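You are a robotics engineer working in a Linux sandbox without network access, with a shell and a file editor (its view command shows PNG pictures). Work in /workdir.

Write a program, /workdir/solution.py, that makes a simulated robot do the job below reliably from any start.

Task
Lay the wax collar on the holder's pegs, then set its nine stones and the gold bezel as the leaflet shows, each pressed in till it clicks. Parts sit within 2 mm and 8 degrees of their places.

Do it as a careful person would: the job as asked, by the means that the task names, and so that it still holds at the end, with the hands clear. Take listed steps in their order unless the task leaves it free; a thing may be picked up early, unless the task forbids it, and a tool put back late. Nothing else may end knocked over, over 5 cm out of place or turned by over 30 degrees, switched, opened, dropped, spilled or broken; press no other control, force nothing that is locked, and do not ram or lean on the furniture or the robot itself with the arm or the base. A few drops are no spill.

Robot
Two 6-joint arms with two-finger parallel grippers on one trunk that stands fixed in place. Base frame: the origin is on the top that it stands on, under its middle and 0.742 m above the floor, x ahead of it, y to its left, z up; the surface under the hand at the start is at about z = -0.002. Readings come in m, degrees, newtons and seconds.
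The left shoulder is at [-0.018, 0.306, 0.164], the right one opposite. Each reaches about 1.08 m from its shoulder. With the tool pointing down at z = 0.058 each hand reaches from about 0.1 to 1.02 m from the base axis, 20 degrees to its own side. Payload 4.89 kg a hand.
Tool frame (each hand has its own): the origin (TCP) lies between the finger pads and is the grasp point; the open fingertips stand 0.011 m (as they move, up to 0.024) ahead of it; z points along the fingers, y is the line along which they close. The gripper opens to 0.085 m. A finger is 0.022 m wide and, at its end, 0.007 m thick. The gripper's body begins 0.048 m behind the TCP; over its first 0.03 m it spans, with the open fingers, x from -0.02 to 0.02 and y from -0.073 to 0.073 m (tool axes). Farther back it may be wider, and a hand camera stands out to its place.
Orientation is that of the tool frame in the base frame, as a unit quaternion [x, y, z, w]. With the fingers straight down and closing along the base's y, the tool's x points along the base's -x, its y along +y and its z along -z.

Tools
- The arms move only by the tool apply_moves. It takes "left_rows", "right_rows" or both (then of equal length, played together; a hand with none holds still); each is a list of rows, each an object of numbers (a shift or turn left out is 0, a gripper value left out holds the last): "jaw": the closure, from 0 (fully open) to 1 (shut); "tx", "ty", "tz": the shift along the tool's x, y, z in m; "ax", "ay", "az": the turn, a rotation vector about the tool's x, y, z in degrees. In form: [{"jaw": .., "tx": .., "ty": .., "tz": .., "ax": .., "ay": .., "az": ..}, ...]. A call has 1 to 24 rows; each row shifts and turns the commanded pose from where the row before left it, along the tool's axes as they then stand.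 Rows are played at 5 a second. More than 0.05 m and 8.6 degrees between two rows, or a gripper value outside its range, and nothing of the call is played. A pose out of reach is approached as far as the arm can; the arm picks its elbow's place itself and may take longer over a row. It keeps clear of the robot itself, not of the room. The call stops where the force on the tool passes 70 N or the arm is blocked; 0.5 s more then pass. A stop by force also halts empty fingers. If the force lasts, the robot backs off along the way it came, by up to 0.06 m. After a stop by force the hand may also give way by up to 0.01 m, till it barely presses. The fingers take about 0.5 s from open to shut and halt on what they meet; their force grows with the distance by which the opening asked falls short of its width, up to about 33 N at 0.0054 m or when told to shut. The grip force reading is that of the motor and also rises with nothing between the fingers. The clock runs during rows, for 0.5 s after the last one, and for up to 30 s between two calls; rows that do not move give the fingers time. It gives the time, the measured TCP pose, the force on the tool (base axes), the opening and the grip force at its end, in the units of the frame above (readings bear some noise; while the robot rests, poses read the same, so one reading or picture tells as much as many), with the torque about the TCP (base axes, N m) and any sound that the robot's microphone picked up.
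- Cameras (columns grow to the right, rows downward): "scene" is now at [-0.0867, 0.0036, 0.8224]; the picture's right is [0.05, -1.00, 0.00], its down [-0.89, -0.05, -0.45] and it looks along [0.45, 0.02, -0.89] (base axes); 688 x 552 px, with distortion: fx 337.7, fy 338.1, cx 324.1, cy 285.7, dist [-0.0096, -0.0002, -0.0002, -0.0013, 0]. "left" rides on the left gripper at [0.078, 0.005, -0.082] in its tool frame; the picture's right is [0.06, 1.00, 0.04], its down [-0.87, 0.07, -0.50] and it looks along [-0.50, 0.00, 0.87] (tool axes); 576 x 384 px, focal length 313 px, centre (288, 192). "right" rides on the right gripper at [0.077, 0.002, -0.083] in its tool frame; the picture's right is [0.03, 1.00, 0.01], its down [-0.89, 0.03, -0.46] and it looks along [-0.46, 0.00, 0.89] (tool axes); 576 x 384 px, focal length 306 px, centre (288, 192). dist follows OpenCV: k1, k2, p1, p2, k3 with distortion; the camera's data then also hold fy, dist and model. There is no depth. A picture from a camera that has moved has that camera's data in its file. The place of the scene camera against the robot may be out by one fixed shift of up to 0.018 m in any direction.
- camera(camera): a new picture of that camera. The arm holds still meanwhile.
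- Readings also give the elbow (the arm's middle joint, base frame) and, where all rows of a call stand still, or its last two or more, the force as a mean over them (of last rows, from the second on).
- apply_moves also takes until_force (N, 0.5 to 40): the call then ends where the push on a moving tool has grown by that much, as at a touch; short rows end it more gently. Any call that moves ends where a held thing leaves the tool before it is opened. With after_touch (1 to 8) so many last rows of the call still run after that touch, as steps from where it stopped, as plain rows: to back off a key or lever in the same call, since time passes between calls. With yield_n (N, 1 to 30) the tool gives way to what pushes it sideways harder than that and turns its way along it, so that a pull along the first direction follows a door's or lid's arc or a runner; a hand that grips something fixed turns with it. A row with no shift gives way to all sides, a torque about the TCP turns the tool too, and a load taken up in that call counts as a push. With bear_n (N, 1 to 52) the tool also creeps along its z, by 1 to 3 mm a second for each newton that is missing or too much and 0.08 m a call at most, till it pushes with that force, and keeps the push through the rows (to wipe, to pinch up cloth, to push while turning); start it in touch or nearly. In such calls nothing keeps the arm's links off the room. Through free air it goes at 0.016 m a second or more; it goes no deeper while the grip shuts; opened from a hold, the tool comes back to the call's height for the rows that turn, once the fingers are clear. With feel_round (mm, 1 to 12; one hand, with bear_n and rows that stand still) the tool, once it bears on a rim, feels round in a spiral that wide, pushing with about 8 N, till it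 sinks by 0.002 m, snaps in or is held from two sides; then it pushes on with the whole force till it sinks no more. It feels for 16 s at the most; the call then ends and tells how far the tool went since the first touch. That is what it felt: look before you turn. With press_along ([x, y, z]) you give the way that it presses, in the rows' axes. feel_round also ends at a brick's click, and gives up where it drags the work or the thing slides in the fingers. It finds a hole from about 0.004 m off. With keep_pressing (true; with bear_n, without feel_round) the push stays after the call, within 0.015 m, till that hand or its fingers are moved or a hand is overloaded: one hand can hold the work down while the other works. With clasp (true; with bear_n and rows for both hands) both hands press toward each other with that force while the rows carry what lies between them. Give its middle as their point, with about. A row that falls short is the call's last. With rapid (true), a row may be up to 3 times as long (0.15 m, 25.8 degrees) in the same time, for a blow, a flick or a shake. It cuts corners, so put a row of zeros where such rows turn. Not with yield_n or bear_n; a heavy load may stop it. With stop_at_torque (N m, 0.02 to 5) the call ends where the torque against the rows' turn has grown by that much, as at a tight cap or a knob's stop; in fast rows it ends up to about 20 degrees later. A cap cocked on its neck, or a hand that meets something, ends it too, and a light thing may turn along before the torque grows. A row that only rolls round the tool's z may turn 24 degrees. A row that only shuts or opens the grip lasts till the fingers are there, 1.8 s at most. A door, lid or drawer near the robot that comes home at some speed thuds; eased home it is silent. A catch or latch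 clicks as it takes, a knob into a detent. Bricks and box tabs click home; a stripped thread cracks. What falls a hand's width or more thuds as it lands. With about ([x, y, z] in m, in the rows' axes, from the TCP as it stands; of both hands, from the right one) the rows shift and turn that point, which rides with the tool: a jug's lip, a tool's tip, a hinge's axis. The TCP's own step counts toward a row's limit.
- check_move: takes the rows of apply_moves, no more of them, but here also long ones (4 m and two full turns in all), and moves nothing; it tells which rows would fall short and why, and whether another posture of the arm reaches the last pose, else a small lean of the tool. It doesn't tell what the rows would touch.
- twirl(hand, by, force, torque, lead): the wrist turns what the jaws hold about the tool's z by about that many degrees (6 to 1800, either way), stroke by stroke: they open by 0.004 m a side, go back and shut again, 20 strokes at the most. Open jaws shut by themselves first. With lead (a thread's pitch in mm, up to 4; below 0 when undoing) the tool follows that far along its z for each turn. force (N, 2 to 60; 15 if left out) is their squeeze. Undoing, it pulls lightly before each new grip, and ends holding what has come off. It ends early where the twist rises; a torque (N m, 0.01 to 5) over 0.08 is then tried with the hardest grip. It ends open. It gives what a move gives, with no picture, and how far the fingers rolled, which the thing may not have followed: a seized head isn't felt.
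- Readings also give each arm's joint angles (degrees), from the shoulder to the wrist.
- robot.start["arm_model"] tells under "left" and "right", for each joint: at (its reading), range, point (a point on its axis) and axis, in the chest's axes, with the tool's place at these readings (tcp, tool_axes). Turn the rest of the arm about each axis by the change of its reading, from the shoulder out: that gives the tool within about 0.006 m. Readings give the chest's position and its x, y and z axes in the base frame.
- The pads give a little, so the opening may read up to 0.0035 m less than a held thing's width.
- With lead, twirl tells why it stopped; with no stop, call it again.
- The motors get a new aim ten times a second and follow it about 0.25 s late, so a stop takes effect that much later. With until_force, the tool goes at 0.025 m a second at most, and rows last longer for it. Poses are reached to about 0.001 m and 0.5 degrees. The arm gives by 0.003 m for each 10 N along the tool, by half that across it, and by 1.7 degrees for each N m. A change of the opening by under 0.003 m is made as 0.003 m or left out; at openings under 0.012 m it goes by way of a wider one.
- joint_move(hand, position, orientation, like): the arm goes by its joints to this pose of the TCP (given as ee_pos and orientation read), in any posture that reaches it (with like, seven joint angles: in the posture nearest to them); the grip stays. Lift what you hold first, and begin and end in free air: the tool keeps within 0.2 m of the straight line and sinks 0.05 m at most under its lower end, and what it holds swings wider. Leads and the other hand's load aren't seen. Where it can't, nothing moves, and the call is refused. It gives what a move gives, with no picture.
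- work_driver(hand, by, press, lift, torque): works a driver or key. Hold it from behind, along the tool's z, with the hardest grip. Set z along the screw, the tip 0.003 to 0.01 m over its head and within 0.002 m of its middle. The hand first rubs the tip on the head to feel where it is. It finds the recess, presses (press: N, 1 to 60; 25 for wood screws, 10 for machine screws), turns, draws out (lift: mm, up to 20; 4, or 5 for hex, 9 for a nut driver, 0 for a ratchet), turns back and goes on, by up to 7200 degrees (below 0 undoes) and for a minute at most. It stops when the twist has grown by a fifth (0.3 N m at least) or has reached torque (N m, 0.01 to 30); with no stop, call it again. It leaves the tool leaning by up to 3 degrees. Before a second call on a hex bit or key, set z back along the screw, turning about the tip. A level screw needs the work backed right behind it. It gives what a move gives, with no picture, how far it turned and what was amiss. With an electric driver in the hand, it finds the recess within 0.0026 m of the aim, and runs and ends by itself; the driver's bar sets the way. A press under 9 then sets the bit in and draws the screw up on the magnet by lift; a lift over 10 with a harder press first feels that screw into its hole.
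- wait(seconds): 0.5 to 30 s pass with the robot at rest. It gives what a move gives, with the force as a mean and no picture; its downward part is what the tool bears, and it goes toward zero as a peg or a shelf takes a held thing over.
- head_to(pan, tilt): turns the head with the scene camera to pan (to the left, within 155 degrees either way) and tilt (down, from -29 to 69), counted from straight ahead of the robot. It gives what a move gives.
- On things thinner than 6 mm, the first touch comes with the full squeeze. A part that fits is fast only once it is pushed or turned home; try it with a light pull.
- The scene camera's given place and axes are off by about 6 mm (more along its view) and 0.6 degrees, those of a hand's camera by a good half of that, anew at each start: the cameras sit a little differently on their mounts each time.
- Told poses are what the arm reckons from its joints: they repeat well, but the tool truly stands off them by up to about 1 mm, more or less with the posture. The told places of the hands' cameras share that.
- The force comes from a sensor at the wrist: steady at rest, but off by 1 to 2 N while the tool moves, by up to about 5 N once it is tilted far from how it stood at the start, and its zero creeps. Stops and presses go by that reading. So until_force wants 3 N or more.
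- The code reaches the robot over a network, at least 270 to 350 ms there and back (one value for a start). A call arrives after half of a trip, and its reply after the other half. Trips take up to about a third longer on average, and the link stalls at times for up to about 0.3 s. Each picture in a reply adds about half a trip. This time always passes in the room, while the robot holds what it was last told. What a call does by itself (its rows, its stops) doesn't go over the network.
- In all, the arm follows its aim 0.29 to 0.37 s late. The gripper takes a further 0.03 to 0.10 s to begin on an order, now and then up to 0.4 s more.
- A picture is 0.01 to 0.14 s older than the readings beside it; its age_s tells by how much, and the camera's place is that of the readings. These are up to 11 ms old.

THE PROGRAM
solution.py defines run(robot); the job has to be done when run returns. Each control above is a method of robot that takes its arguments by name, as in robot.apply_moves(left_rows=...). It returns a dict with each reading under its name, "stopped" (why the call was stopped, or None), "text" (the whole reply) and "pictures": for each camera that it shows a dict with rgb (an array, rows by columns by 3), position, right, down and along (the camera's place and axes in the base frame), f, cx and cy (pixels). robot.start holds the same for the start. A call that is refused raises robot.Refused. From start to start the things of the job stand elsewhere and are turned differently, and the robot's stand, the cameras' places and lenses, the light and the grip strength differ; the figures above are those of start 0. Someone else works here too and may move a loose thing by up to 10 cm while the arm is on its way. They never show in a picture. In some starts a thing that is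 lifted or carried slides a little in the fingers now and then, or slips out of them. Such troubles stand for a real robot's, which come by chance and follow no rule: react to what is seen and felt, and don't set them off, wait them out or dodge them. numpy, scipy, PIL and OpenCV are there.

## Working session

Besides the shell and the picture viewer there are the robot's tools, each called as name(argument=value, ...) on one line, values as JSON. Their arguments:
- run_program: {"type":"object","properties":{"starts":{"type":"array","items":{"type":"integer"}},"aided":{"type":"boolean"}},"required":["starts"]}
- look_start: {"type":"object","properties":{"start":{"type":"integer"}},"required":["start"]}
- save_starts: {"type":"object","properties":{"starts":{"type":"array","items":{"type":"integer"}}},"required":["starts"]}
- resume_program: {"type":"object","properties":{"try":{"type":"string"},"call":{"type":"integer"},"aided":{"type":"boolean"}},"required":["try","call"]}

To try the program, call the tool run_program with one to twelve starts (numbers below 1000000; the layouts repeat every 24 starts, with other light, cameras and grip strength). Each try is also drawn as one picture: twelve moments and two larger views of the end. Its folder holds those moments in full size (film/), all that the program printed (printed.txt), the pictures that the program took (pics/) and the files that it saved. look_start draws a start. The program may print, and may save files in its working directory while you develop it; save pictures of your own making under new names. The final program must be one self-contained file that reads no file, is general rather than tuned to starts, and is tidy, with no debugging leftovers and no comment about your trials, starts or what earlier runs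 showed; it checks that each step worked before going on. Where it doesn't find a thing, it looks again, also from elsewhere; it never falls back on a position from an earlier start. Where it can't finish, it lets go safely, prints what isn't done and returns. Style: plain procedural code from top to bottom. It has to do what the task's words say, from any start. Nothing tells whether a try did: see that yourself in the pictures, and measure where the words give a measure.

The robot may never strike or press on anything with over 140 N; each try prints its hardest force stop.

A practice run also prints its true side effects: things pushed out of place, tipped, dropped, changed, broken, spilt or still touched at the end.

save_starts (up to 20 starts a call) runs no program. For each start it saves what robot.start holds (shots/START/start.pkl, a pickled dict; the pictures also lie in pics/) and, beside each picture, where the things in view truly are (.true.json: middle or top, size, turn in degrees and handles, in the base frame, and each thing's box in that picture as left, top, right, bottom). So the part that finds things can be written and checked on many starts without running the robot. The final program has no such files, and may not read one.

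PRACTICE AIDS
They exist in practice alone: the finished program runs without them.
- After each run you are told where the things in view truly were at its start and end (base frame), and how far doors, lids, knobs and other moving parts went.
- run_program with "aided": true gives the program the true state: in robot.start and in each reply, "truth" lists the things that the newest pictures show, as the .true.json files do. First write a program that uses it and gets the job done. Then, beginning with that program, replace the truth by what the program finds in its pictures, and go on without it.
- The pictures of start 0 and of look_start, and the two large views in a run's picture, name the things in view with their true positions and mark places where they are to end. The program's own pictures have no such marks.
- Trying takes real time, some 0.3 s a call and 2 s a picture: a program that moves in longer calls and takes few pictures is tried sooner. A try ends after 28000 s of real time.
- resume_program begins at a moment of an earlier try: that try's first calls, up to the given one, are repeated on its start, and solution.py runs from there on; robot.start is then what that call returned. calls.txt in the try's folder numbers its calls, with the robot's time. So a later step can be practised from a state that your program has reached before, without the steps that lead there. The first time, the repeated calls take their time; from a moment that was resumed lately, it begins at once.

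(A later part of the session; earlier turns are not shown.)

```bash
cd /workdir; wc -l src/*.py; cat src/1_head.py src/2_arm.py
```

```text
  128 src/1_head.py
  134 src/2_arm.py
  128 src/3_move.py
  267 src/4_see.py
  157 src/5_fit.py
  214 src/6_look.py
  405 src/7_job.py
 1433 total
"""Lays the wax collar on the holder's pegs, then sets its nine stones and the gold bezel.

Lengths are in mm and angles in degrees. A pose is a 4 x 4 matrix in the base frame.
One hand works at a time, while the other is parked high up.
"""
from itertools import islice

import cv2
import numpy as np
from scipy import ndimage
from scipy.spatial.transform import Rotation

# The robot. The left arm is the mirror image of the right one.
SIDE = {'left': -1, 'right': 1}
OTHER = {'left': 'right', 'right': 'left'}
HUB = np.array([60.0, -420.0, 164.0])
UPPER_ARM, FOREARM, WRIST_ASIDE, WRIST_OUT, HAND_LENGTH = 425.0, 392.0, 134.0, 100.0, 242.0
PARKED = np.array([55.0, 260.0, 700.0, 0.0, 0.0, 55.0])
FULL_OPENING = 85.3
UP = np.array([0.0, 0.0, 1.0])
CARRY_HEIGHT = 90.0
OWN_WIDTH = 530.0

# The work at its usual size; all of it is scaled together by the size that the holder is seen to have.
# Holder and collar have their origin at the arc's centre, on their top face, and y toward the open side.
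ARC_RADIUS = 88.5
BED_INNER, BED_OUTER, BED_ANGLE, BED_HEIGHT = 78.4, 98.45, 86.0, 10.5
BOARD_MIDDLE, BOARD_HALF, BOARD_HEIGHT, BOARD_ROUNDING = np.array([0, -53.4]), np.array([111.6, 62.8]), 16.8, 3.0
TAB_MIDDLE, TAB_HALF = (122.0, -65.5), 13.0
PEGS = np.array([[-87.43, -13.7, 0.0], [87.43, -13.7, 0.0]])
COLLAR_THICKNESS, COLLAR_ROUNDING, COLLAR_ANGLE, EYELET_RADIUS, RIM_HEIGHT = 3.9, 0.8, 75.0, 6.8, 3.3

# A part has its origin under its middle. 'repeat' is the turn after which it looks the same (0: round).
PARTS = {
    'large oval stone': dict(half=(9.0, 12.3), wall=7.8, dome=3.8, repeat=180, hue=(0.38, -0.75)),
    'gold bezel': dict(half=(14.05, 17.3), wall=7.7, dome=0.0, repeat=180, hue=(0.08, -0.30)),
    'square stone': dict(half=(6.8, 6.8), wall=7.3, dome=3.0, repeat=90, hue=(0.70, 0.06)),
    'small oval stone': dict(half=(5.85, 8.15), wall=7.7, dome=2.6, repeat=180, hue=(0.30, 0.57)),
    'round stone': dict(half=(6.3, 6.3), wall=7.7, dome=2.7, repeat=0, hue=(-0.56, 0.27)),
    'small round stone': dict(half=(5.4, 5.4), wall=7.7, dome=2.5, repeat=0, hue=None),
}
BEADS, BEAD_HEIGHT = 24, 0.5

# The leaflet's steps: each part, and the angle of its seat along the collar.
STEPS = [('large oval stone', 0.0), ('gold bezel', 0.0),
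         ('square stone', 20.2), ('square stone', -20.2),
         ('small oval stone', 37.45), ('small oval stone', -37.45),
         ('round stone', 53.7), ('round stone', -53.7),
         ('small round stone', 68.8), ('small round stone', -68.8)]

BODY = {}   # the robot, its last reading, and for each hand its aim, load and camera corrections
ROOM = {}   # what has been seen at this start


# ---------------------------------------------------------------- geometry

def turn(x=0.0, y=0.0, z=0.0):
    """The rotation matrix of a rotation vector."""
    return cv2.Rodrigues(np.radians([x, y, z]))[0]


def pose(place=(0, 0, 0), axes=np.eye(3)):
    result = np.eye(4)
    result[:3, :3], result[:3, 3] = axes, place
    return result


def step_pose(step):
    """The pose made of a shift and a rotation vector."""
    return pose(step[:3], turn(*step[3:6]))


def inverse(frame):
    return pose(-frame[:3, 3] @ frame[:3, :3], frame[:3, :3].T)


def step_between(first, second):
    """The shift and the rotation vector that lead from one pose to another, in the axes of the first."""
    change = inverse(first) @ second
    return np.r_[change[:3, 3], Rotation.from_matrix(change[:3, :3]).as_rotvec(degrees=True)]


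def apply(frame, points):
    return np.asarray(points, float) @ frame[:3, :3].T + frame[:3, 3]


def raised(frame, by):
    return pose(by * UP) @ frame


def pointing_down(yaw, pitch=0.0):
    """Tool axes. At yaw 0 the camera is on the robot's side; pitch leans the wrist away from the camera."""
    return turn(z=yaw) @ np.diag([-1.0, 1.0, -1.0]) @ turn(y=pitch)


def yaw_of(frame):
    return np.degrees(np.arctan2(-frame[0, 1], frame[1, 1]))


def tilt_of(frame):
    return np.degrees(np.arccos(np.clip(frame[2, 2], -1, 1)))


def wrapped(angle, period=360.0):
    return (angle + period / 2) % period - period / 2


def length(vectors):
    return np.linalg.norm(vectors, axis=-1)


def unit(vectors):
    return vectors / np.maximum(length(vectors), 1e-9)[..., None]


def radial(angles):
    """The outward directions at these angles along the arc of holder or collar."""
    angles = np.radians(angles)
    return np.stack([np.sin(angles), -np.cos(angles), 0 * angles], axis=-1)


def straight(first, second, stride=40.0, twist=7.5):
    """The poses along a straight way, without the first."""
    step = step_between(first, second)
    count = int(max(length(step[:3]) / stride, length(step[3:]) / twist)) + 1
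    return [first @ step_pose(step * (k + 1) / count) for k in range(count)]


# ---------------------------------------------------------------- where the arms fit

def mirrored(hand, frame):
    flip = np.diag([1.0, SIDE[hand], 1.0, 1.0])
    return flip @ frame @ flip


def posture_of(hand, tool):
    """A tool pose as the arm's swing, the tool's reach and height, and the three angles of the wrist."""
    tool = mirrored(hand, tool)
    x, y, _ = tool[:3, 3] - HAND_LENGTH * tool[:3, 2] - HUB
    swing = np.degrees(np.arctan2(y, x) - np.arcsin(min(1.0, WRIST_ASIDE / np.hypot(x, y))))
    axes = turn(z=-swing) @ tool[:3, :3] @ pointing_down(0)
    nod, lean = np.degrees([np.arctan2(axes[0, 2], axes[2, 2]), np.arcsin(-axes[1, 2])])
    roll = -np.degrees(np.arctan2(axes[1, 0], axes[1, 1]))
    return np.array([swing, (tool[:3, 3] - HUB) @ turn(z=swing)[:, 0], tool[2, 3], nod, lean, roll])


def tool_of(hand, posture):
    swing, reach, height, nod, lean, roll = posture
    axes = turn(y=nod) @ turn(x=lean) @ pointing_down(-roll)
    place = (reach, WRIST_ASIDE + HAND_LENGTH * axes[1, 2], height - HUB[2])
    return mirrored(hand, pose(HUB, turn(z=swing)) @ pose(place, axes))


def fingertip(opening):
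    """How far the fingertips stand ahead of the tool's origin."""
    return 24.0 - 13.0 * (max(opening, 0.0) / 85.0) ** 2.5


def finger_boxes(opening, grow=0.0):
    """Boxes that hold the fingers, each as points on its edges in the tool frame."""
    inner, tip = opening / 2, fingertip(opening)
    sizes = ((11, inner + 7.5, -30, tip), (11, inner + 16, -50, tip - 14),
             (14, inner + 30, -60, tip - 38), (20, 63 + opening / 8.5, -70, tip - 60))
    return [np.array([[x * (half + grow), sign * y, z] for x in (-1, 0, 1)
                      for y in (inner - grow, outer + grow) for z in (back, front + grow)])
            for sign in (1, -1) for half, outer, back, front in sizes]


def balls_along(*links):
    """Rows of x, y, z and radius that fill links given as start, end, radius and count."""
    return np.vstack([np.c_[np.linspace(start, end, count), np.full(count, radius)]
                      for start, end, radius, count in links])


POLE = balls_along(((0, 0, 10), (0, 0, 40), 50, 2), ((0, 0, 85), (40, 0, 85), 28, 3),
                   ((0, 0, 100), (-120, 0, 760), 28, 20), ((-110, -50, 830), (-110, 50, 830), 50, 3))
HAND = balls_along(((0, 0, -90), (0, 0, -140), 42, 3), ((50, 0, -92), (84, 0, -92), 24, 2))


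def arm_balls(hand, tool):
    """Balls that fill the arm up to the elbow, and from there on; None if the pose is out of reach."""
    swing, _, _, nod, _, roll = posture_of(hand, tool)
    out, aside, _ = turn(z=swing).T
    same = mirrored(hand, tool)
    knuckle = same[:3, 3] - HAND_LENGTH * same[:3, 2]
    wrist = knuckle - WRIST_OUT * turn(z=swing) @ turn(y=nod)[:, 0]
    reach, rise = (wrist - HUB) @ out, wrist[2] - HUB[2]
    span = np.hypot(reach, rise)
    if not 135 < span < UPPER_ARM + FOREARM - 4 or abs(roll) > 171 or (knuckle - HUB) @ out < 120:
        return None
    lift = np.arctan2(reach, rise) - np.arccos((span ** 2 + UPPER_ARM ** 2 - FOREARM ** 2) / (2 * span * UPPER_ARM))
    elbow = HUB + UPPER_ARM * (np.sin(lift) * out + np.cos(lift) * UP)
    upper = balls_along((HUB - 150 * UP, HUB, 60, 5), (HUB + 38 * aside, HUB + 158 * aside, 60, 4),
                        (HUB + 138 * aside, elbow + 138 * aside, 50, 11), (elbow + 27 * aside, elbow + 147 * aside, 55, 4))
    lower = balls_along((elbow + 7 * aside, wrist - 127 * aside, 38, 10), (wrist - 140 * aside, wrist, 40, 5),
                        (wrist, knuckle, 40, 4), (knuckle, knuckle + 70 * same[:3, 2], 40, 3))
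    flip = (1, SIDE[hand], 1, 1)
    return upper * flip, np.vstack([lower * flip, np.c_[apply(tool, HAND[:, :3]), HAND[:, 3]]])


def gap_between(first, second):
    return (length(first[:, None, :3] - second[:, :3]) - first[:, 3:] - second[:, 3]).min()


def body_gap(hand, tool, fingers, others):
    """How much farther than the robot demands the arm keeps from itself and from the rest of the robot."""
    balls = arm_balls(hand, tool)
    if balls is None:
        return -np.inf
    upper, lower = balls
    lower = np.vstack([lower, np.c_[apply(tool, fingers), np.zeros(len(fingers))]])
    return min(gap_between(lower[10:15], upper) - 55, gap_between(lower[15:], upper) - 24,
               gap_between(np.vstack([upper, lower]), others))


def rest_of_body(hand, other_tool):
    """The balls of the head's pole and of the other arm, with the room that the robot keeps round them."""
    arm = np.vstack(arm_balls(OTHER[hand], other_tool) or [POLE[:0]])
    return np.vstack([POLE[:5] - (0, 0, 0, 3), POLE[5:] + (0, 0, 0, 18), arm + (0, 0, 0, 36)])


def box_distance(outside):
    """The distance from a box, given how far points lie outside each pair of its faces."""
    outside = np.stack(outside, axis=-1)
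    return length(np.maximum(outside, 0)) + np.minimum(outside.max(axis=-1), 0)


def leaflet_distance(points):
    """The leaflet is a tent; its frame lies at the middle of its near foot, with x pointing into it."""
    x, y, z = np.moveaxis(apply(inverse(ROOM['leaflet']), points), -1, 0)
    ridge = 0.23 * ROOM['leaflet width']
    slope = (np.abs(x - ridge) - ridge) * np.sin(np.radians(70)) + z * np.cos(np.radians(70))
    return box_distance([np.maximum(slope, z - min(2.8 * ridge, 300)), np.abs(y) - ROOM['leaflet width'] / 2])


def wall_distance(points):
    """Walls may stand along the table's far and left edges."""
    x, y, _ = apply(inverse(ROOM['corner']), points).T
    return np.minimum(15 - x, np.maximum(-35 - y, OWN_WIDTH - points[:, 1]))


def holder_distance(points, hand='right'):
    x, y, z = np.moveaxis(apply(inverse(ROOM['holder'][hand]), points) / ROOM['scale'], -1, 0)
    board = box_distance([np.abs(x) - BOARD_HALF[0], np.abs(y - BOARD_MIDDLE[1]) - BOARD_HALF[1], z + BED_HEIGHT])
    bed = box_distance([np.abs(np.hypot(x, y) - ARC_RADIUS) - 10 + y / 11, y + 5, z - COLLAR_THICKNESS])
    return np.minimum(board, bed) * ROOM['scale']


def room_gap(hand, tool, fingers):
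    """How near the arm, with these points in its tool frame, comes to the things round it."""
    upper, lower = arm_balls(hand, tool)
    balls = np.vstack([upper, lower, np.c_[apply(tool, fingers), np.zeros(len(fingers))]])
    points = balls[:, :3]
    distances = [leaflet_distance(points), wall_distance(points)]
    over_table = (lower[:, 2] - lower[:, 3])[:-len(HAND)].min() - ROOM['table'] - 15
    if 'clutter' in ROOM:
        clutter = box_distance([map_value(ROOM['clutter'], points), points[:, 2] - ROOM['table'] - 130])
        clutter[:len(upper)] = np.inf
        distances += [clutter, holder_distance(points, hand)]
    return min((np.min(distances, axis=0) - balls[:, 3]).min(), over_table)
```

```bash
cd /workdir; cat src/3_move.py
```

```text
# ---------------------------------------------------------------- moving

def reading(hand, name):
    return BODY['reading'][f'{hand}_{name}']


def tool_now(hand):
    return pose(np.array(reading(hand, 'ee_pos')) * 1000, Rotation.from_quat(reading(hand, 'orientation')).as_matrix())


def opening_now(hand):
    return reading(hand, 'opening') * 1000


def play(hand, rows, **options):
    """Plays rows; tells whether they ran to their end."""
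    for first in range(0, len(rows), 24):
        BODY['reading'] = BODY['robot'].apply_moves(**{f'{hand}_rows': rows[first:first + 24]}, **options)
        BODY['sounds'] += [sound for sound in ('snap', 'pop') if sound in str(BODY['reading'].get('heard'))]
        if BODY['reading']['stopped']:
            return False
    return True


def open_to(hand, opening):
    play(hand, [dict(jaw=float(np.clip(1 - opening / FULL_OPENING, 0, 1))), {}, {}])


def rows_along(path):
    steps = [step_between(*pair) / (1000, 1000, 1000, 1, 1, 1) for pair in zip(path, path[1:])]
    return [dict(zip(('tx', 'ty', 'tz', 'ax', 'ay', 'az'), step.tolist())) for step in steps]


def follow(hand, path, **options):
    """Moves the tool through these poses; tells whether it got to the last.

    Rows count from the robot's aim, which isn't told and which the arm meets only roughly.
    So the aim is reckoned along, and drawn toward the measured pose after each move.
    """
    ended = play(hand, rows_along([BODY['aim'][hand]] + path) + [{}, {}], **options)
    tool = tool_now(hand)
    miss = step_between(tool, path[-1])
    arrived = ended and length(miss[:3]) < 8 and length(miss[3:]) < 2
    limit = np.array([0.3, 0.3, 0.3, 0.22, 0.22, 0.22])
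    BODY['aim'][hand] = tool @ step_pose(np.where(np.abs(miss) < 3 * limit, np.clip(0.7 * miss, -limit, limit), 0))
    return arrived


def glide(hand, goal, stride=25.0, **options):
    return follow(hand, straight(BODY['aim'][hand], goal, stride), **options)


def swung(hand, first, second, stride):
    """The poses on the way from one posture to another, without the first."""
    change = np.abs(second - first)
    way = length([np.radians(change[0]) * (max(first[1], second[1]) + 50), change[1], change[2]]) + 4.3 * change[4]
    twist = abs((second - first) @ (1, 0, 0, 0, 0, -1)) + change[0] / 2 + change[3] + change[4]
    count = int(max(way, 5.3 * twist) / stride) + 1
    return [tool_of(hand, posture) for posture in np.linspace(first, second, count + 1)[1:]]


def gaps_at(hand, tool, fingers, others):
    """The arm's clearance from the robot and from the room."""
    body = body_gap(hand, tool, fingers, others)
    return np.array([body, room_gap(hand, tool, fingers) if body > -np.inf else body])


def routes(hand, goal, stride):
    """Yields clear ways to a pose, the lowest first: straight up, round the arm's base, and straight down."""
    start = BODY['aim'][hand]
    fingers = np.vstack(finger_boxes(opening_now(hand)) + BODY['load'])
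    others = rest_of_body(hand, tool_now(OTHER[hand]))

    def clear(path):
        least = np.min([gaps_at(hand, path[k], fingers, others) for k in (0, -1)] + [(8, 20)], axis=0) - 2
        return least[0] > -40 and all((gaps_at(hand, tool, fingers, others) > least).all() for tool in path)

    for height in (CARRY_HEIGHT, 180, 350):
        ends = [raised(end, max(0, ROOM['table'] + height - end[2, 3])) for end in (start, goal)]
        rise, sink = straight(start, ends[0], stride), straight(ends[1], goal, stride)
        if not (clear([start] + rise) and clear([ends[1]] + sink)):
            continue
        first, last = (posture_of(hand, end) for end in ends)
        detours = [[np.r_[stop[0], reach, stop[2:]] for stop in between]
                   for between in ([(first + last) / 2], [first, last]) for reach in (420, 330, 520, 250)]
        for detour in [[]] + detours:
            stops = [first] + detour + [last]
            across = [tool for pair in zip(stops, stops[1:]) for tool in swung(hand, *pair, stride)]
            if clear([ends[0]] + across):
                yield rise + across, sink


def in_reach(hand, path):
    """Asks the robot whether it can follow this path."""
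    path = [BODY['aim'][hand]] + path
    picked = np.unique(np.linspace(0, len(path) - 1, 25).round().astype(int))
    try:
        reply = BODY['robot'].check_move(**{f'{hand}_rows': rows_along([path[k] for k in picked])})
    except BODY['robot'].Refused:
        return False
    return 'fall short' not in reply['text']


def travel(hand, goal, then=(), stride=40.0):
    """Takes the tool to a pose from which it can go on to those in then; tells whether it got there."""
    for across, sink in islice(routes(hand, goal, stride), 4):
        if in_reach(hand, across + sink + list(then)):
            if len(sink) == 1:
                return follow(hand, across + sink)
            return follow(hand, across) and glide(hand, goal)
    return False


def park(hand):
    goal = tool_of(hand, PARKED)
    for _ in range(3):
        if length(step_between(tool_now(hand), goal)) < 20 or travel(hand, goal):
            return True
    return False


def fits(hand, tool, opening=0.0, load=(), room=10.0):
    """Whether the arm has room in this pose while the other is parked."""
    fingers = np.vstack(finger_boxes(opening) + list(load))
    others = rest_of_body(hand, tool_of(OTHER[hand], PARKED))
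    return bool((gaps_at(hand, tool, fingers, others) > (0, room)).all())
```

```bash
cd /workdir; cat src/7_job.py
```

```text
# ---------------------------------------------------------------- the collar

def lower_until_touch(hand, goal, beyond, force=3):
    """Lowers the tool slowly to a pose and so far beyond it. Gives how far above that pose it ends."""
    glide(hand, raised(goal, -beyond), 1.5, until_force=force)
    return tool_now(hand)[2, 3] - goal[2, 3]


def lower_to_ground(hand):
    lower_until_touch(hand, BODY['aim'][hand], tool_now(hand)[2, 3] - ROOM['table'])


def let_go(hand, by=6.0):
    open_to(hand, opening_now(hand) + by)
    BODY['load'] = []
    glide(hand, raised(BODY['aim'][hand], 30), 8.0)


def collar_place(hand):
    return raised(ROOM['holder'][hand], COLLAR_THICKNESS * ROOM['scale'])


def collar_points(collar):
    return [apply(collar, COLLAR_EDGES[0][::4] * ROOM['scale'])]


def collar_moves(collar):
    """Yields ways to move the collar, the best first: the hand, the collar's pose in it, its width there, its goal.

    It is carried by its middle. Where no hand gets at that, it is first drawn a little away from the robot.
    """
    for angle in sorted(range(-64, 65, 8), key=abs):
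        width = (2 * collar_half_width(abs(angle) - 5) + 1.7) * ROOM['scale']
        for hand in (BODY['working'], OTHER[BODY['working']]):
            place = collar_place(hand) if abs(angle) < 20 else pose((25, 0, 0)) @ collar
            for yaw in (angle, angle + 180):
                grip = inverse(pose((ARC_RADIUS - 0.5) * ROOM['scale'] * radial(angle) + 19 * UP, pointing_down(yaw)))
                tools = [raised(end @ inverse(grip), lift) for end in (collar, place) for lift in (0, 60)]
                if all(fits(hand, tool, width + 8, room=-2) for tool in tools):
                    yield hand, grip, width, place


def grip_lightly(hand, width):
    """Closes the fingers a little further each time till they just bear, since a firm grip dents the wax."""
    for squeeze in np.arange(0.0, 2.6, 0.25):
        open_to(hand, width - squeeze)
        if reading(hand, 'gripper_force') > 1.2:
            return True
        open_to(hand, width + 4)
    return False


def take_collar(hand, collar, grip, width):
    """From just above it, makes sure that the collar is still there and grips it. Tells whether it is held."""
    goal = collar @ inverse(grip)
    if not glide(hand, raised(goal, 8), 8.0):
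        return False
    fit = fit_outline([take_view(hand)], collar_outline, collar, (0.5, 0.5, 0.5, 0.2, 0.2, 0.2), (4, 3, 2, 2))
    if fit['match'] < 0.35 or lower_until_touch(hand, goal, 2) > 2.5:
        return False
    glide(hand, raised(BODY['aim'][hand], 1))
    return grip_lightly(hand, width)


def carry_collar(hand, grip):
    """Lowers the held collar over the pegs. Gives the pose in which it is likely to lie now."""
    pivot = inverse(grip)[:3, 3] * (1, 1, 0)
    BODY['load'] = collar_points(grip)
    glide(hand, raised(BODY['aim'][hand], 16), 3.0)
    for _ in range(4):
        arrived = travel(hand, raised(collar_place(hand) @ inverse(grip), 20), stride=20.0)
        fit = fit_outline([take_view(hand)], collar_outline, tool_now(hand) @ grip, (0.6, 0.6, 0.4, 2, 2, 1), pivot=pivot)
        if reading(hand, 'gripper_force') < 0.6 and fit['match'] < 0.4:
            break
        if arrived:
            if fit['match'] > 0.4:
                grip = inverse(tool_now(hand)) @ fit['pose']
            goal = collar_place(hand) @ inverse(grip)
            glide(hand, raised(goal, 14), 5.0)
            lower_until_touch(hand, goal, 0.5)
            break
    else:
        lower_to_ground(hand)
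    collar = tool_now(hand) @ grip
    return pose(np.minimum(collar[:3, 3], (np.inf, np.inf, collar_place(hand)[2, 3])), turn(z=yaw_of(collar)))


def move_collar(collar):
    """Moves the collar in the first way that the robot can. Gives the pose in which it is likely to lie now."""
    for hand, grip, width, place in collar_moves(collar):
        use_hand(hand)
        open_to(hand, width + 7)
        goal = collar @ inverse(grip)
        if travel(hand, raised(goal, 25), [raised(goal, -2)]):
            if take_collar(hand, collar, grip, width):
                grip = inverse(tool_now(hand)) @ collar
                if np.allclose(place, collar_place(hand)):
                    collar = carry_collar(hand, grip)
                else:
                    glide(hand, place @ inverse(grip), 2.0, until_force=5)
                    collar = tool_now(hand) @ grip
            let_go(hand, 8.0)
            break
    return collar


def lay_collar(rough):
    """Lays the collar on the pegs, again if a look shows that it doesn't sit. Gives its pose on the holder."""
    for attempt in range(12):
        hand = next(collar_moves(rough), [BODY['working']])[0]
        collar = locate_collar(hand, rough)
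        if collar is None:
            spotted = spot_collar(sweep(attempt))
            rough = rough if spotted is None else spotted
            continue
        marks = np.vstack([PEGS, ARC_RADIUS * radial(0)]) * ROOM['scale']
        off = inverse(collar_place(hand)) @ collar
        if (length(apply(off, marks) - marks) < (1.8, 1.8, 2.8)).all():
            return pose(off[:3, 3] * (1, 1, 0), turn(z=yaw_of(off)))
        rough = move_collar(collar)
    raise RuntimeError('the collar does not sit on the pegs')


# ---------------------------------------------------------------- the stones and the bezel

def holding(hand):
    return opening_now(hand) > 5 and reading(hand, 'gripper_force') > 5


def width_across(name, grip):
    """The width between the fingers of a part that has this pose in the tool frame."""
    return np.ptp(apply(grip, part_corners(name) * ROOM['scale'])[:, 1])


def lowest_of(name, lying):
    return apply(lying, part_corners(name) * ROOM['scale'])[:, 2].min()


def ready_to_set(name, grip):
    """Whether a part that is held so can be set with the fingers clear of its rim and its neighbours."""
    lengthwise = abs(grip[1, 1]) > 0.9 or name != 'small oval stone'
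    return lengthwise and tilt_of(grip) > 170 and abs(apply(grip, middle_of(name))[0]) < 4.5


def part_grips(hand, name, lying, above):
    """The tool poses in which a part can be taken, the best first.

    A part that isn't upright is taken in a corner of the pads, its dome toward the camera,
    so that the hand can lean over and stand it on its foot.
    """
    middle = apply(lying, middle_of(name))
    ground = lowest_of(name, lying)
    yaws = yaw_of(lying) + np.arange(0, 360, 90 if PARTS[name]['repeat'] else 15)
    if tilt_of(lying) < 5:
        ways = [(yaw, pitch, shift, RIM_HEIGHT + 1.2) for yaw in yaws for pitch, shift in
                ((0, 0), (0, 3), (0, -3), (0, 7), (0, -7), (12, 0), (-12, 0), (25, -5), (-25, 5))]
    elif tilt_of(lying) > 175:
        ways = [(yaw, -35, 6, 4.0) for yaw in (*yaws[1::2], *yaws[::2])]
    else:
        yaw = np.degrees(np.arctan2(-lying[1, 2], -lying[0, 2]))
        low = max(1.5, middle[2] - ground - 3)
        ways = [(yaw, 0, -6, low), (yaw, 20, -6, low), (yaw + 180, 0, 0, low), (yaw + 180, 20, -5, low)]
    grips = []
    for number, (yaw, pitch, shift, low) in enumerate(ways):
        tool = pose((*middle[:2], ground + low), pointing_down(yaw, pitch))
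        width = width_across(name, inverse(tool) @ lying)
        tool = tool @ pose((-shift, 0, -fingertip(width)))
        if not all(fits(hand, raised(tool, lift), width + 7, room=-1) for lift in (0, 30, 60)):
            continue
        soles = np.array([[(x, sign * (width / 2 + y), fingertip(width)) for x in range(-12, 13, 2)]
                          for y in range(3, 13) for sign in (1, -1)])
        hue, light, _ = colours_at(above, apply(tool, soles))
        clear = looks_bare(hue, light if ground > ROOM['table'] + 3 else 0 * light)
        gap = room_gap(hand, tool, np.vstack(finger_boxes(width + 7)))
        cost = (60 * min(1 - clear.mean(), 0.3) + 20 * np.exp(-gap / 1.5) + np.exp(-gap / 10) + abs(shift) / 2
                + abs(pitch) / 10 + abs(posture_of(hand, tool) - posture_of(hand, tool_now(hand)))[5] / 200
                + 8 * (not ready_to_set(name, inverse(tool) @ lying)) + 20 * number * (tilt_of(lying) >= 5))
        grips.append((cost, tool))
    return [tool for _, tool in sorted(grips, key=lambda grip: grip[0])]


def take_part(hand, name, lying, above):
    """Picks a part up, after feeling with the open fingers how high it lies. Gives its pose in the tool, or None.

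    A stone that seems to hover by the height of its dome is standing on that.
    """
    for goal in part_grips(hand, name, lying, above)[:12]:
        grip = inverse(goal) @ lying
        width = width_across(name, grip)
        if abs(opening_now(hand) - width - 7) > 1.5:
            open_to(hand, width + 7)
        if travel(hand, raised(goal, 22), [raised(goal, -5)]):
            break
    else:
        return None
    freedom = (0.4, 0.4, 0.2, 0, 0, 1.5 * bool(PARTS[name]['repeat']))
    fit = fit_outline([take_view(hand)], part_outline(name), lying, freedom, (4, 3, 2, 2))
    if fit['match'] < 0.45:
        return None
    lying, goal = fit['pose'], fit['pose'] @ inverse(grip)
    if glide(hand, raised(goal, 9), 8.0) and lower_until_touch(hand, goal, 8) < 2:
        soles = apply(tool_now(hand), [(x, 0, fingertip(opening_now(hand))) for x in (-11, 11)])
        error = soles[:, 2].min() - lowest_of(name, lying)
        if PARTS[name]['dome'] and tilt_of(lying) < 5 and abs(error + PARTS[name]['dome']) < 1.3:
            lying, error = turned_over(name, lying), error + PARTS[name]['dome']
        lying, goal = (raised(frame, error * (abs(error) < 2)) for frame in (lying, goal))
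        glide(hand, goal, 5.0)
        open_to(hand, 0)
        grip = inverse(tool_now(hand)) @ lying
        if abs(opening_now(hand) - width) < 3:
            glide(hand, raised(BODY['aim'][hand], 25), 8.0)
            return pose((0, -apply(grip, middle_of(name))[1], 0)) @ grip if holding(hand) else None
    let_go(hand)
    return None


def grip_as_seen(hand, name, grip):
    """The pose of the held part in the tool frame, put right if a picture shows that it has slid."""
    view = take_view(hand)
    fit = fit_outline([view], part_outline(name), view['tool'] @ grip, (2, 2), (10, 8, 6, 4, 3, 2, 2))
    slide = (inverse(view['tool']) @ fit['pose'] - grip)[0, 3]
    return pose((slide, 0, 0)) @ grip if fit['match'] > 0.45 and abs(slide) > 1.0 else grip


def clicked():
    """Whether a click was heard, and nothing has come out again since."""
    return BODY['sounds'][-1:] == ['snap']


def push(hand, force):
    """Presses down with about this force from where the tool bears, and eases off. Tells whether it clicked.

    The arm gives under the load, upward and a little outward, so it is aimed that much the other way.
    """
    tool = tool_now(hand)
    outward = turn(z=SIDE[hand] * posture_of(hand, tool)[0])[:, 0]
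    pressed, eased = (pose(-newtons * (0.36 * UP + 0.055 * outward)) @ tool for newtons in (force, 7))
    follow(hand, straight(BODY['aim'][hand], pressed, 2.0) + [pressed] * 4 + straight(pressed, eased, 3.0))
    BODY['aim'][hand] = tool_now(hand) if BODY['reading']['stopped'] else eased
    return clicked()


def feel_for_seat(hand, radius):
    play(hand, [{}] * 3, bear_n=20, feel_round=radius, press_along=(-tool_now(hand)[2, :3]).tolist())
    BODY['aim'][hand] = tool_now(hand)


def put_in_seat(hand, name, seat, angle, grip):
    """Brings the held part to its seat and presses it in. Tells whether it clicked or at least sank in."""
    repeat = PARTS[name]['repeat']
    across = (0 if repeat else angle) - yaw_of(inverse(grip))
    turns = np.arange(0, 360, repeat) if repeat else across + np.array([0, 180, 25, -25, 205, 155])
    seats = [seat @ pose(axes=turn(z=yaw)) for yaw in turns]

    def effort(way):
        roll = posture_of(hand, way[1] @ inverse(grip))[5] - posture_of(hand, tool_now(hand))[5]
        return abs(wrapped(way[0] - across, 180)) + abs(roll) / 20

    def sunk():
        return tool_now(hand)[2, 3] - goal[2, 3] < RIM_HEIGHT - 0.9

    for _, seat in sorted(zip(turns, seats), key=effort):
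        goal = seat @ inverse(grip)
        if fits(hand, raised(goal, 12), opening_now(hand) + 6, room=8):
            if any(holding(hand) and travel(hand, raised(goal, 18), [goal], 30.0) for _ in range(2)):
                break
    else:
        return False
    BODY['sounds'].append('start')
    for radius in (3, 4, 5):
        grip = grip_as_seen(hand, name, grip)
        goal = seat @ inverse(grip)
        if not (holding(hand) and ready_to_set(name, grip) and glide(hand, raised(goal, 7), 8.0)):
            return False
        height = lower_until_touch(hand, goal, 3)
        if holding(hand) and height < 6 and not sunk():
            feel_for_seat(hand, radius)
        if holding(hand) and sunk() and not clicked():
            any(push(hand, force) for force in (24, 34))
        if clicked() or holding(hand) and sunk():
            return True
        glide(hand, raised(goal, 18), 5.0)
    return False


def press_home(hand, name, seat, angle):
    """Presses with the fingertips on a part that lies in its seat. Tells whether it clicks or is all the way in."""
    part = PARTS[name]
    opening = 0 if part['dome'] else (2 * part['half'][1] - 7) * ROOM['scale']
    open_to(hand, opening)
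    top = seat[:3, 3] + ((part['wall'] + (part['dome'] or BEAD_HEIGHT)) * ROOM['scale'] + fingertip(opening)) * UP
    goals = [pose(top, pointing_down(yaw_of(seat) + angle + yaw)) for yaw in (0, 180)]
    for goal in sorted(goals, key=lambda goal: length(step_between(tool_now(hand), goal)[3:])):
        if travel(hand, raised(goal, 9), [goal]):
            BODY['sounds'].append('start')
            if -2 < lower_until_touch(hand, goal, 3) < RIM_HEIGHT - 0.3:
                any(push(hand, force) for force in (34, 52))
            height = tool_now(hand)[2, 3] - goal[2, 3]
            glide(hand, raised(goal, 25), 8.0)
            return clicked() or abs(height) < 1.0
    return False


def put_down(hand, name, grip):
    """Stands the held part on open table, leaning the hand as far as that needs. Gives the place."""
    pitch = np.degrees(np.arctan2(grip[0, 2], -grip[2, 2]))
    pitch = 74 if pitch > 140 or pitch < -140 else min(pitch, 60) * (pitch > -35)
    points = level(0)[::8, ::8].reshape(-1, 3)
    costs = length(points - ROOM['holder'][hand][:3, 3]) - 20 * np.minimum(map_value(ROOM['open'], points), 45)
    for place in points[np.argsort(costs)[:200:5]]:
        for turned in (0, 45, -45, 90, -90, 135, -135, 180):
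            tool = pose(axes=pointing_down(yaw_of(tool_now(hand)) + turned, pitch))
            corners = apply(tool @ grip, part_corners(name) * ROOM['scale'])
            goal = pose(place - (*corners.mean(axis=0)[:2], corners[:, 2].min())) @ tool
            upright = pose(place + 25 * UP, pointing_down(0))
            if fits(hand, upright, 40, room=20) and fits(hand, goal, 40) and travel(hand, raised(goal, 12), [goal], 30.0):
                lower_until_touch(hand, goal, 5)
                let_go(hand, 8.0)
                return place + 5 * UP
            if not holding(hand):
                return resting_level(tool_now(hand)[:3, 3])
    raise RuntimeError(f'there is no room to put the {name} down')


def seat_of(hand, angle):
    return collar_place(hand) @ ROOM['collar'] @ pose(ARC_RADIUS * ROOM['scale'] * radial(angle))


def set_part(name, angle):
    """Finds a part and sets it; takes it anew when it slips or isn't held well. Tells whether it is in."""
    for _ in range(10):
        found = find_part(name)
        if found is None:
            return False
        hand, lying, above = found
        seat = seat_of(hand, angle)
        grip = take_part(hand, name, lying, above)
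        if grip is None:
            place = apply(lying, middle_of(name))
        elif ready_to_set(name, grip) and put_in_seat(hand, name, seat, angle, grip):
            let_go(hand, 5.0)
            place = apply(seat, middle_of(name))
            if clicked() or press_home(hand, name, seat, angle):
                ROOM['ruled out'][name].append(place)
                return True
        else:
            place = put_down(hand, name, grip) if holding(hand) else resting_level(tool_now(hand)[:3, 3])
        ROOM['sightings'][name].append((9.0, place))
    return False


# ---------------------------------------------------------------- the job

def begin(robot):
    """Until the table has been seen, its far half counts as taken, and the arms keep within the robot's width."""
    BODY.clear()
    BODY.update(robot=robot, reading=robot.start, working='right', load=[], sounds=[], gains={}, wood={}, camera={},
                mount={hand: np.eye(4) for hand in SIDE})
    BODY['aim'] = {hand: tool_now(hand) for hand in SIDE}
    ROOM.clear()
    ROOM.update({'table': -4.0, 'scale': 1.03, 'corner': pose((600, 0, 0)),
                 'leaflet': pose((380, 0, 0)), 'leaflet width': 2000.0,
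                 'sightings': {name: [] for name in PARTS}, 'ruled out': {name: [] for name in PARTS}})
    for hand in SIDE:
        glide(hand, raised(tool_now(hand), 100), 40.0)


def come_loose(name, angle):
    """Presses again on a part that was set. Tells whether it has to be set anew."""
    seat = seat_of(BODY['working'], angle)
    hand = hand_for(seat[:3, 3] + 10 * UP)
    use_hand(hand)
    if press_home(hand, name, seat_of(hand, angle), angle):
        return False
    place = apply(seat, middle_of(name))
    ROOM['ruled out'][name] = [known for known in ROOM['ruled out'][name] if length(known - place) > 9]
    ROOM['sightings'][name].append((9.0, place))
    return True


def run(robot):
    begin(robot)
    to_do = [('wax collar', 0.0)] + STEPS
    try:
        views, rough = survey()
        for hand in (BODY['working'], OTHER[BODY['working']]):
            views += measure_holder(hand)
        note_sightings(views, PARTS, MAP)
        ROOM['collar'] = lay_collar(rough)
        to_do.pop(0)
        for _ in range(2 * len(STEPS)):
            BODY['sounds'].clear()
            if not (to_do and set_part(*to_do[0])):
                break
            earlier = [step for step in STEPS if step not in to_do and 'pop' in BODY['sounds']]
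            to_do[:1] = [step for step in earlier if come_loose(*step)]
    except (RuntimeError, robot.Refused) as trouble:
        print('Stopped:', trouble)
    hand = BODY['working']
    if opening_now(hand) > 5 and reading(hand, 'gripper_force') > 1:
        lower_to_ground(hand)
        let_go(hand)
    for hand in (hand, OTHER[hand]):
        park(hand)
    print('Not done: ' + ', '.join(name for name, _ in to_do) if to_do else 'The collar is laid and all parts are in.')
```

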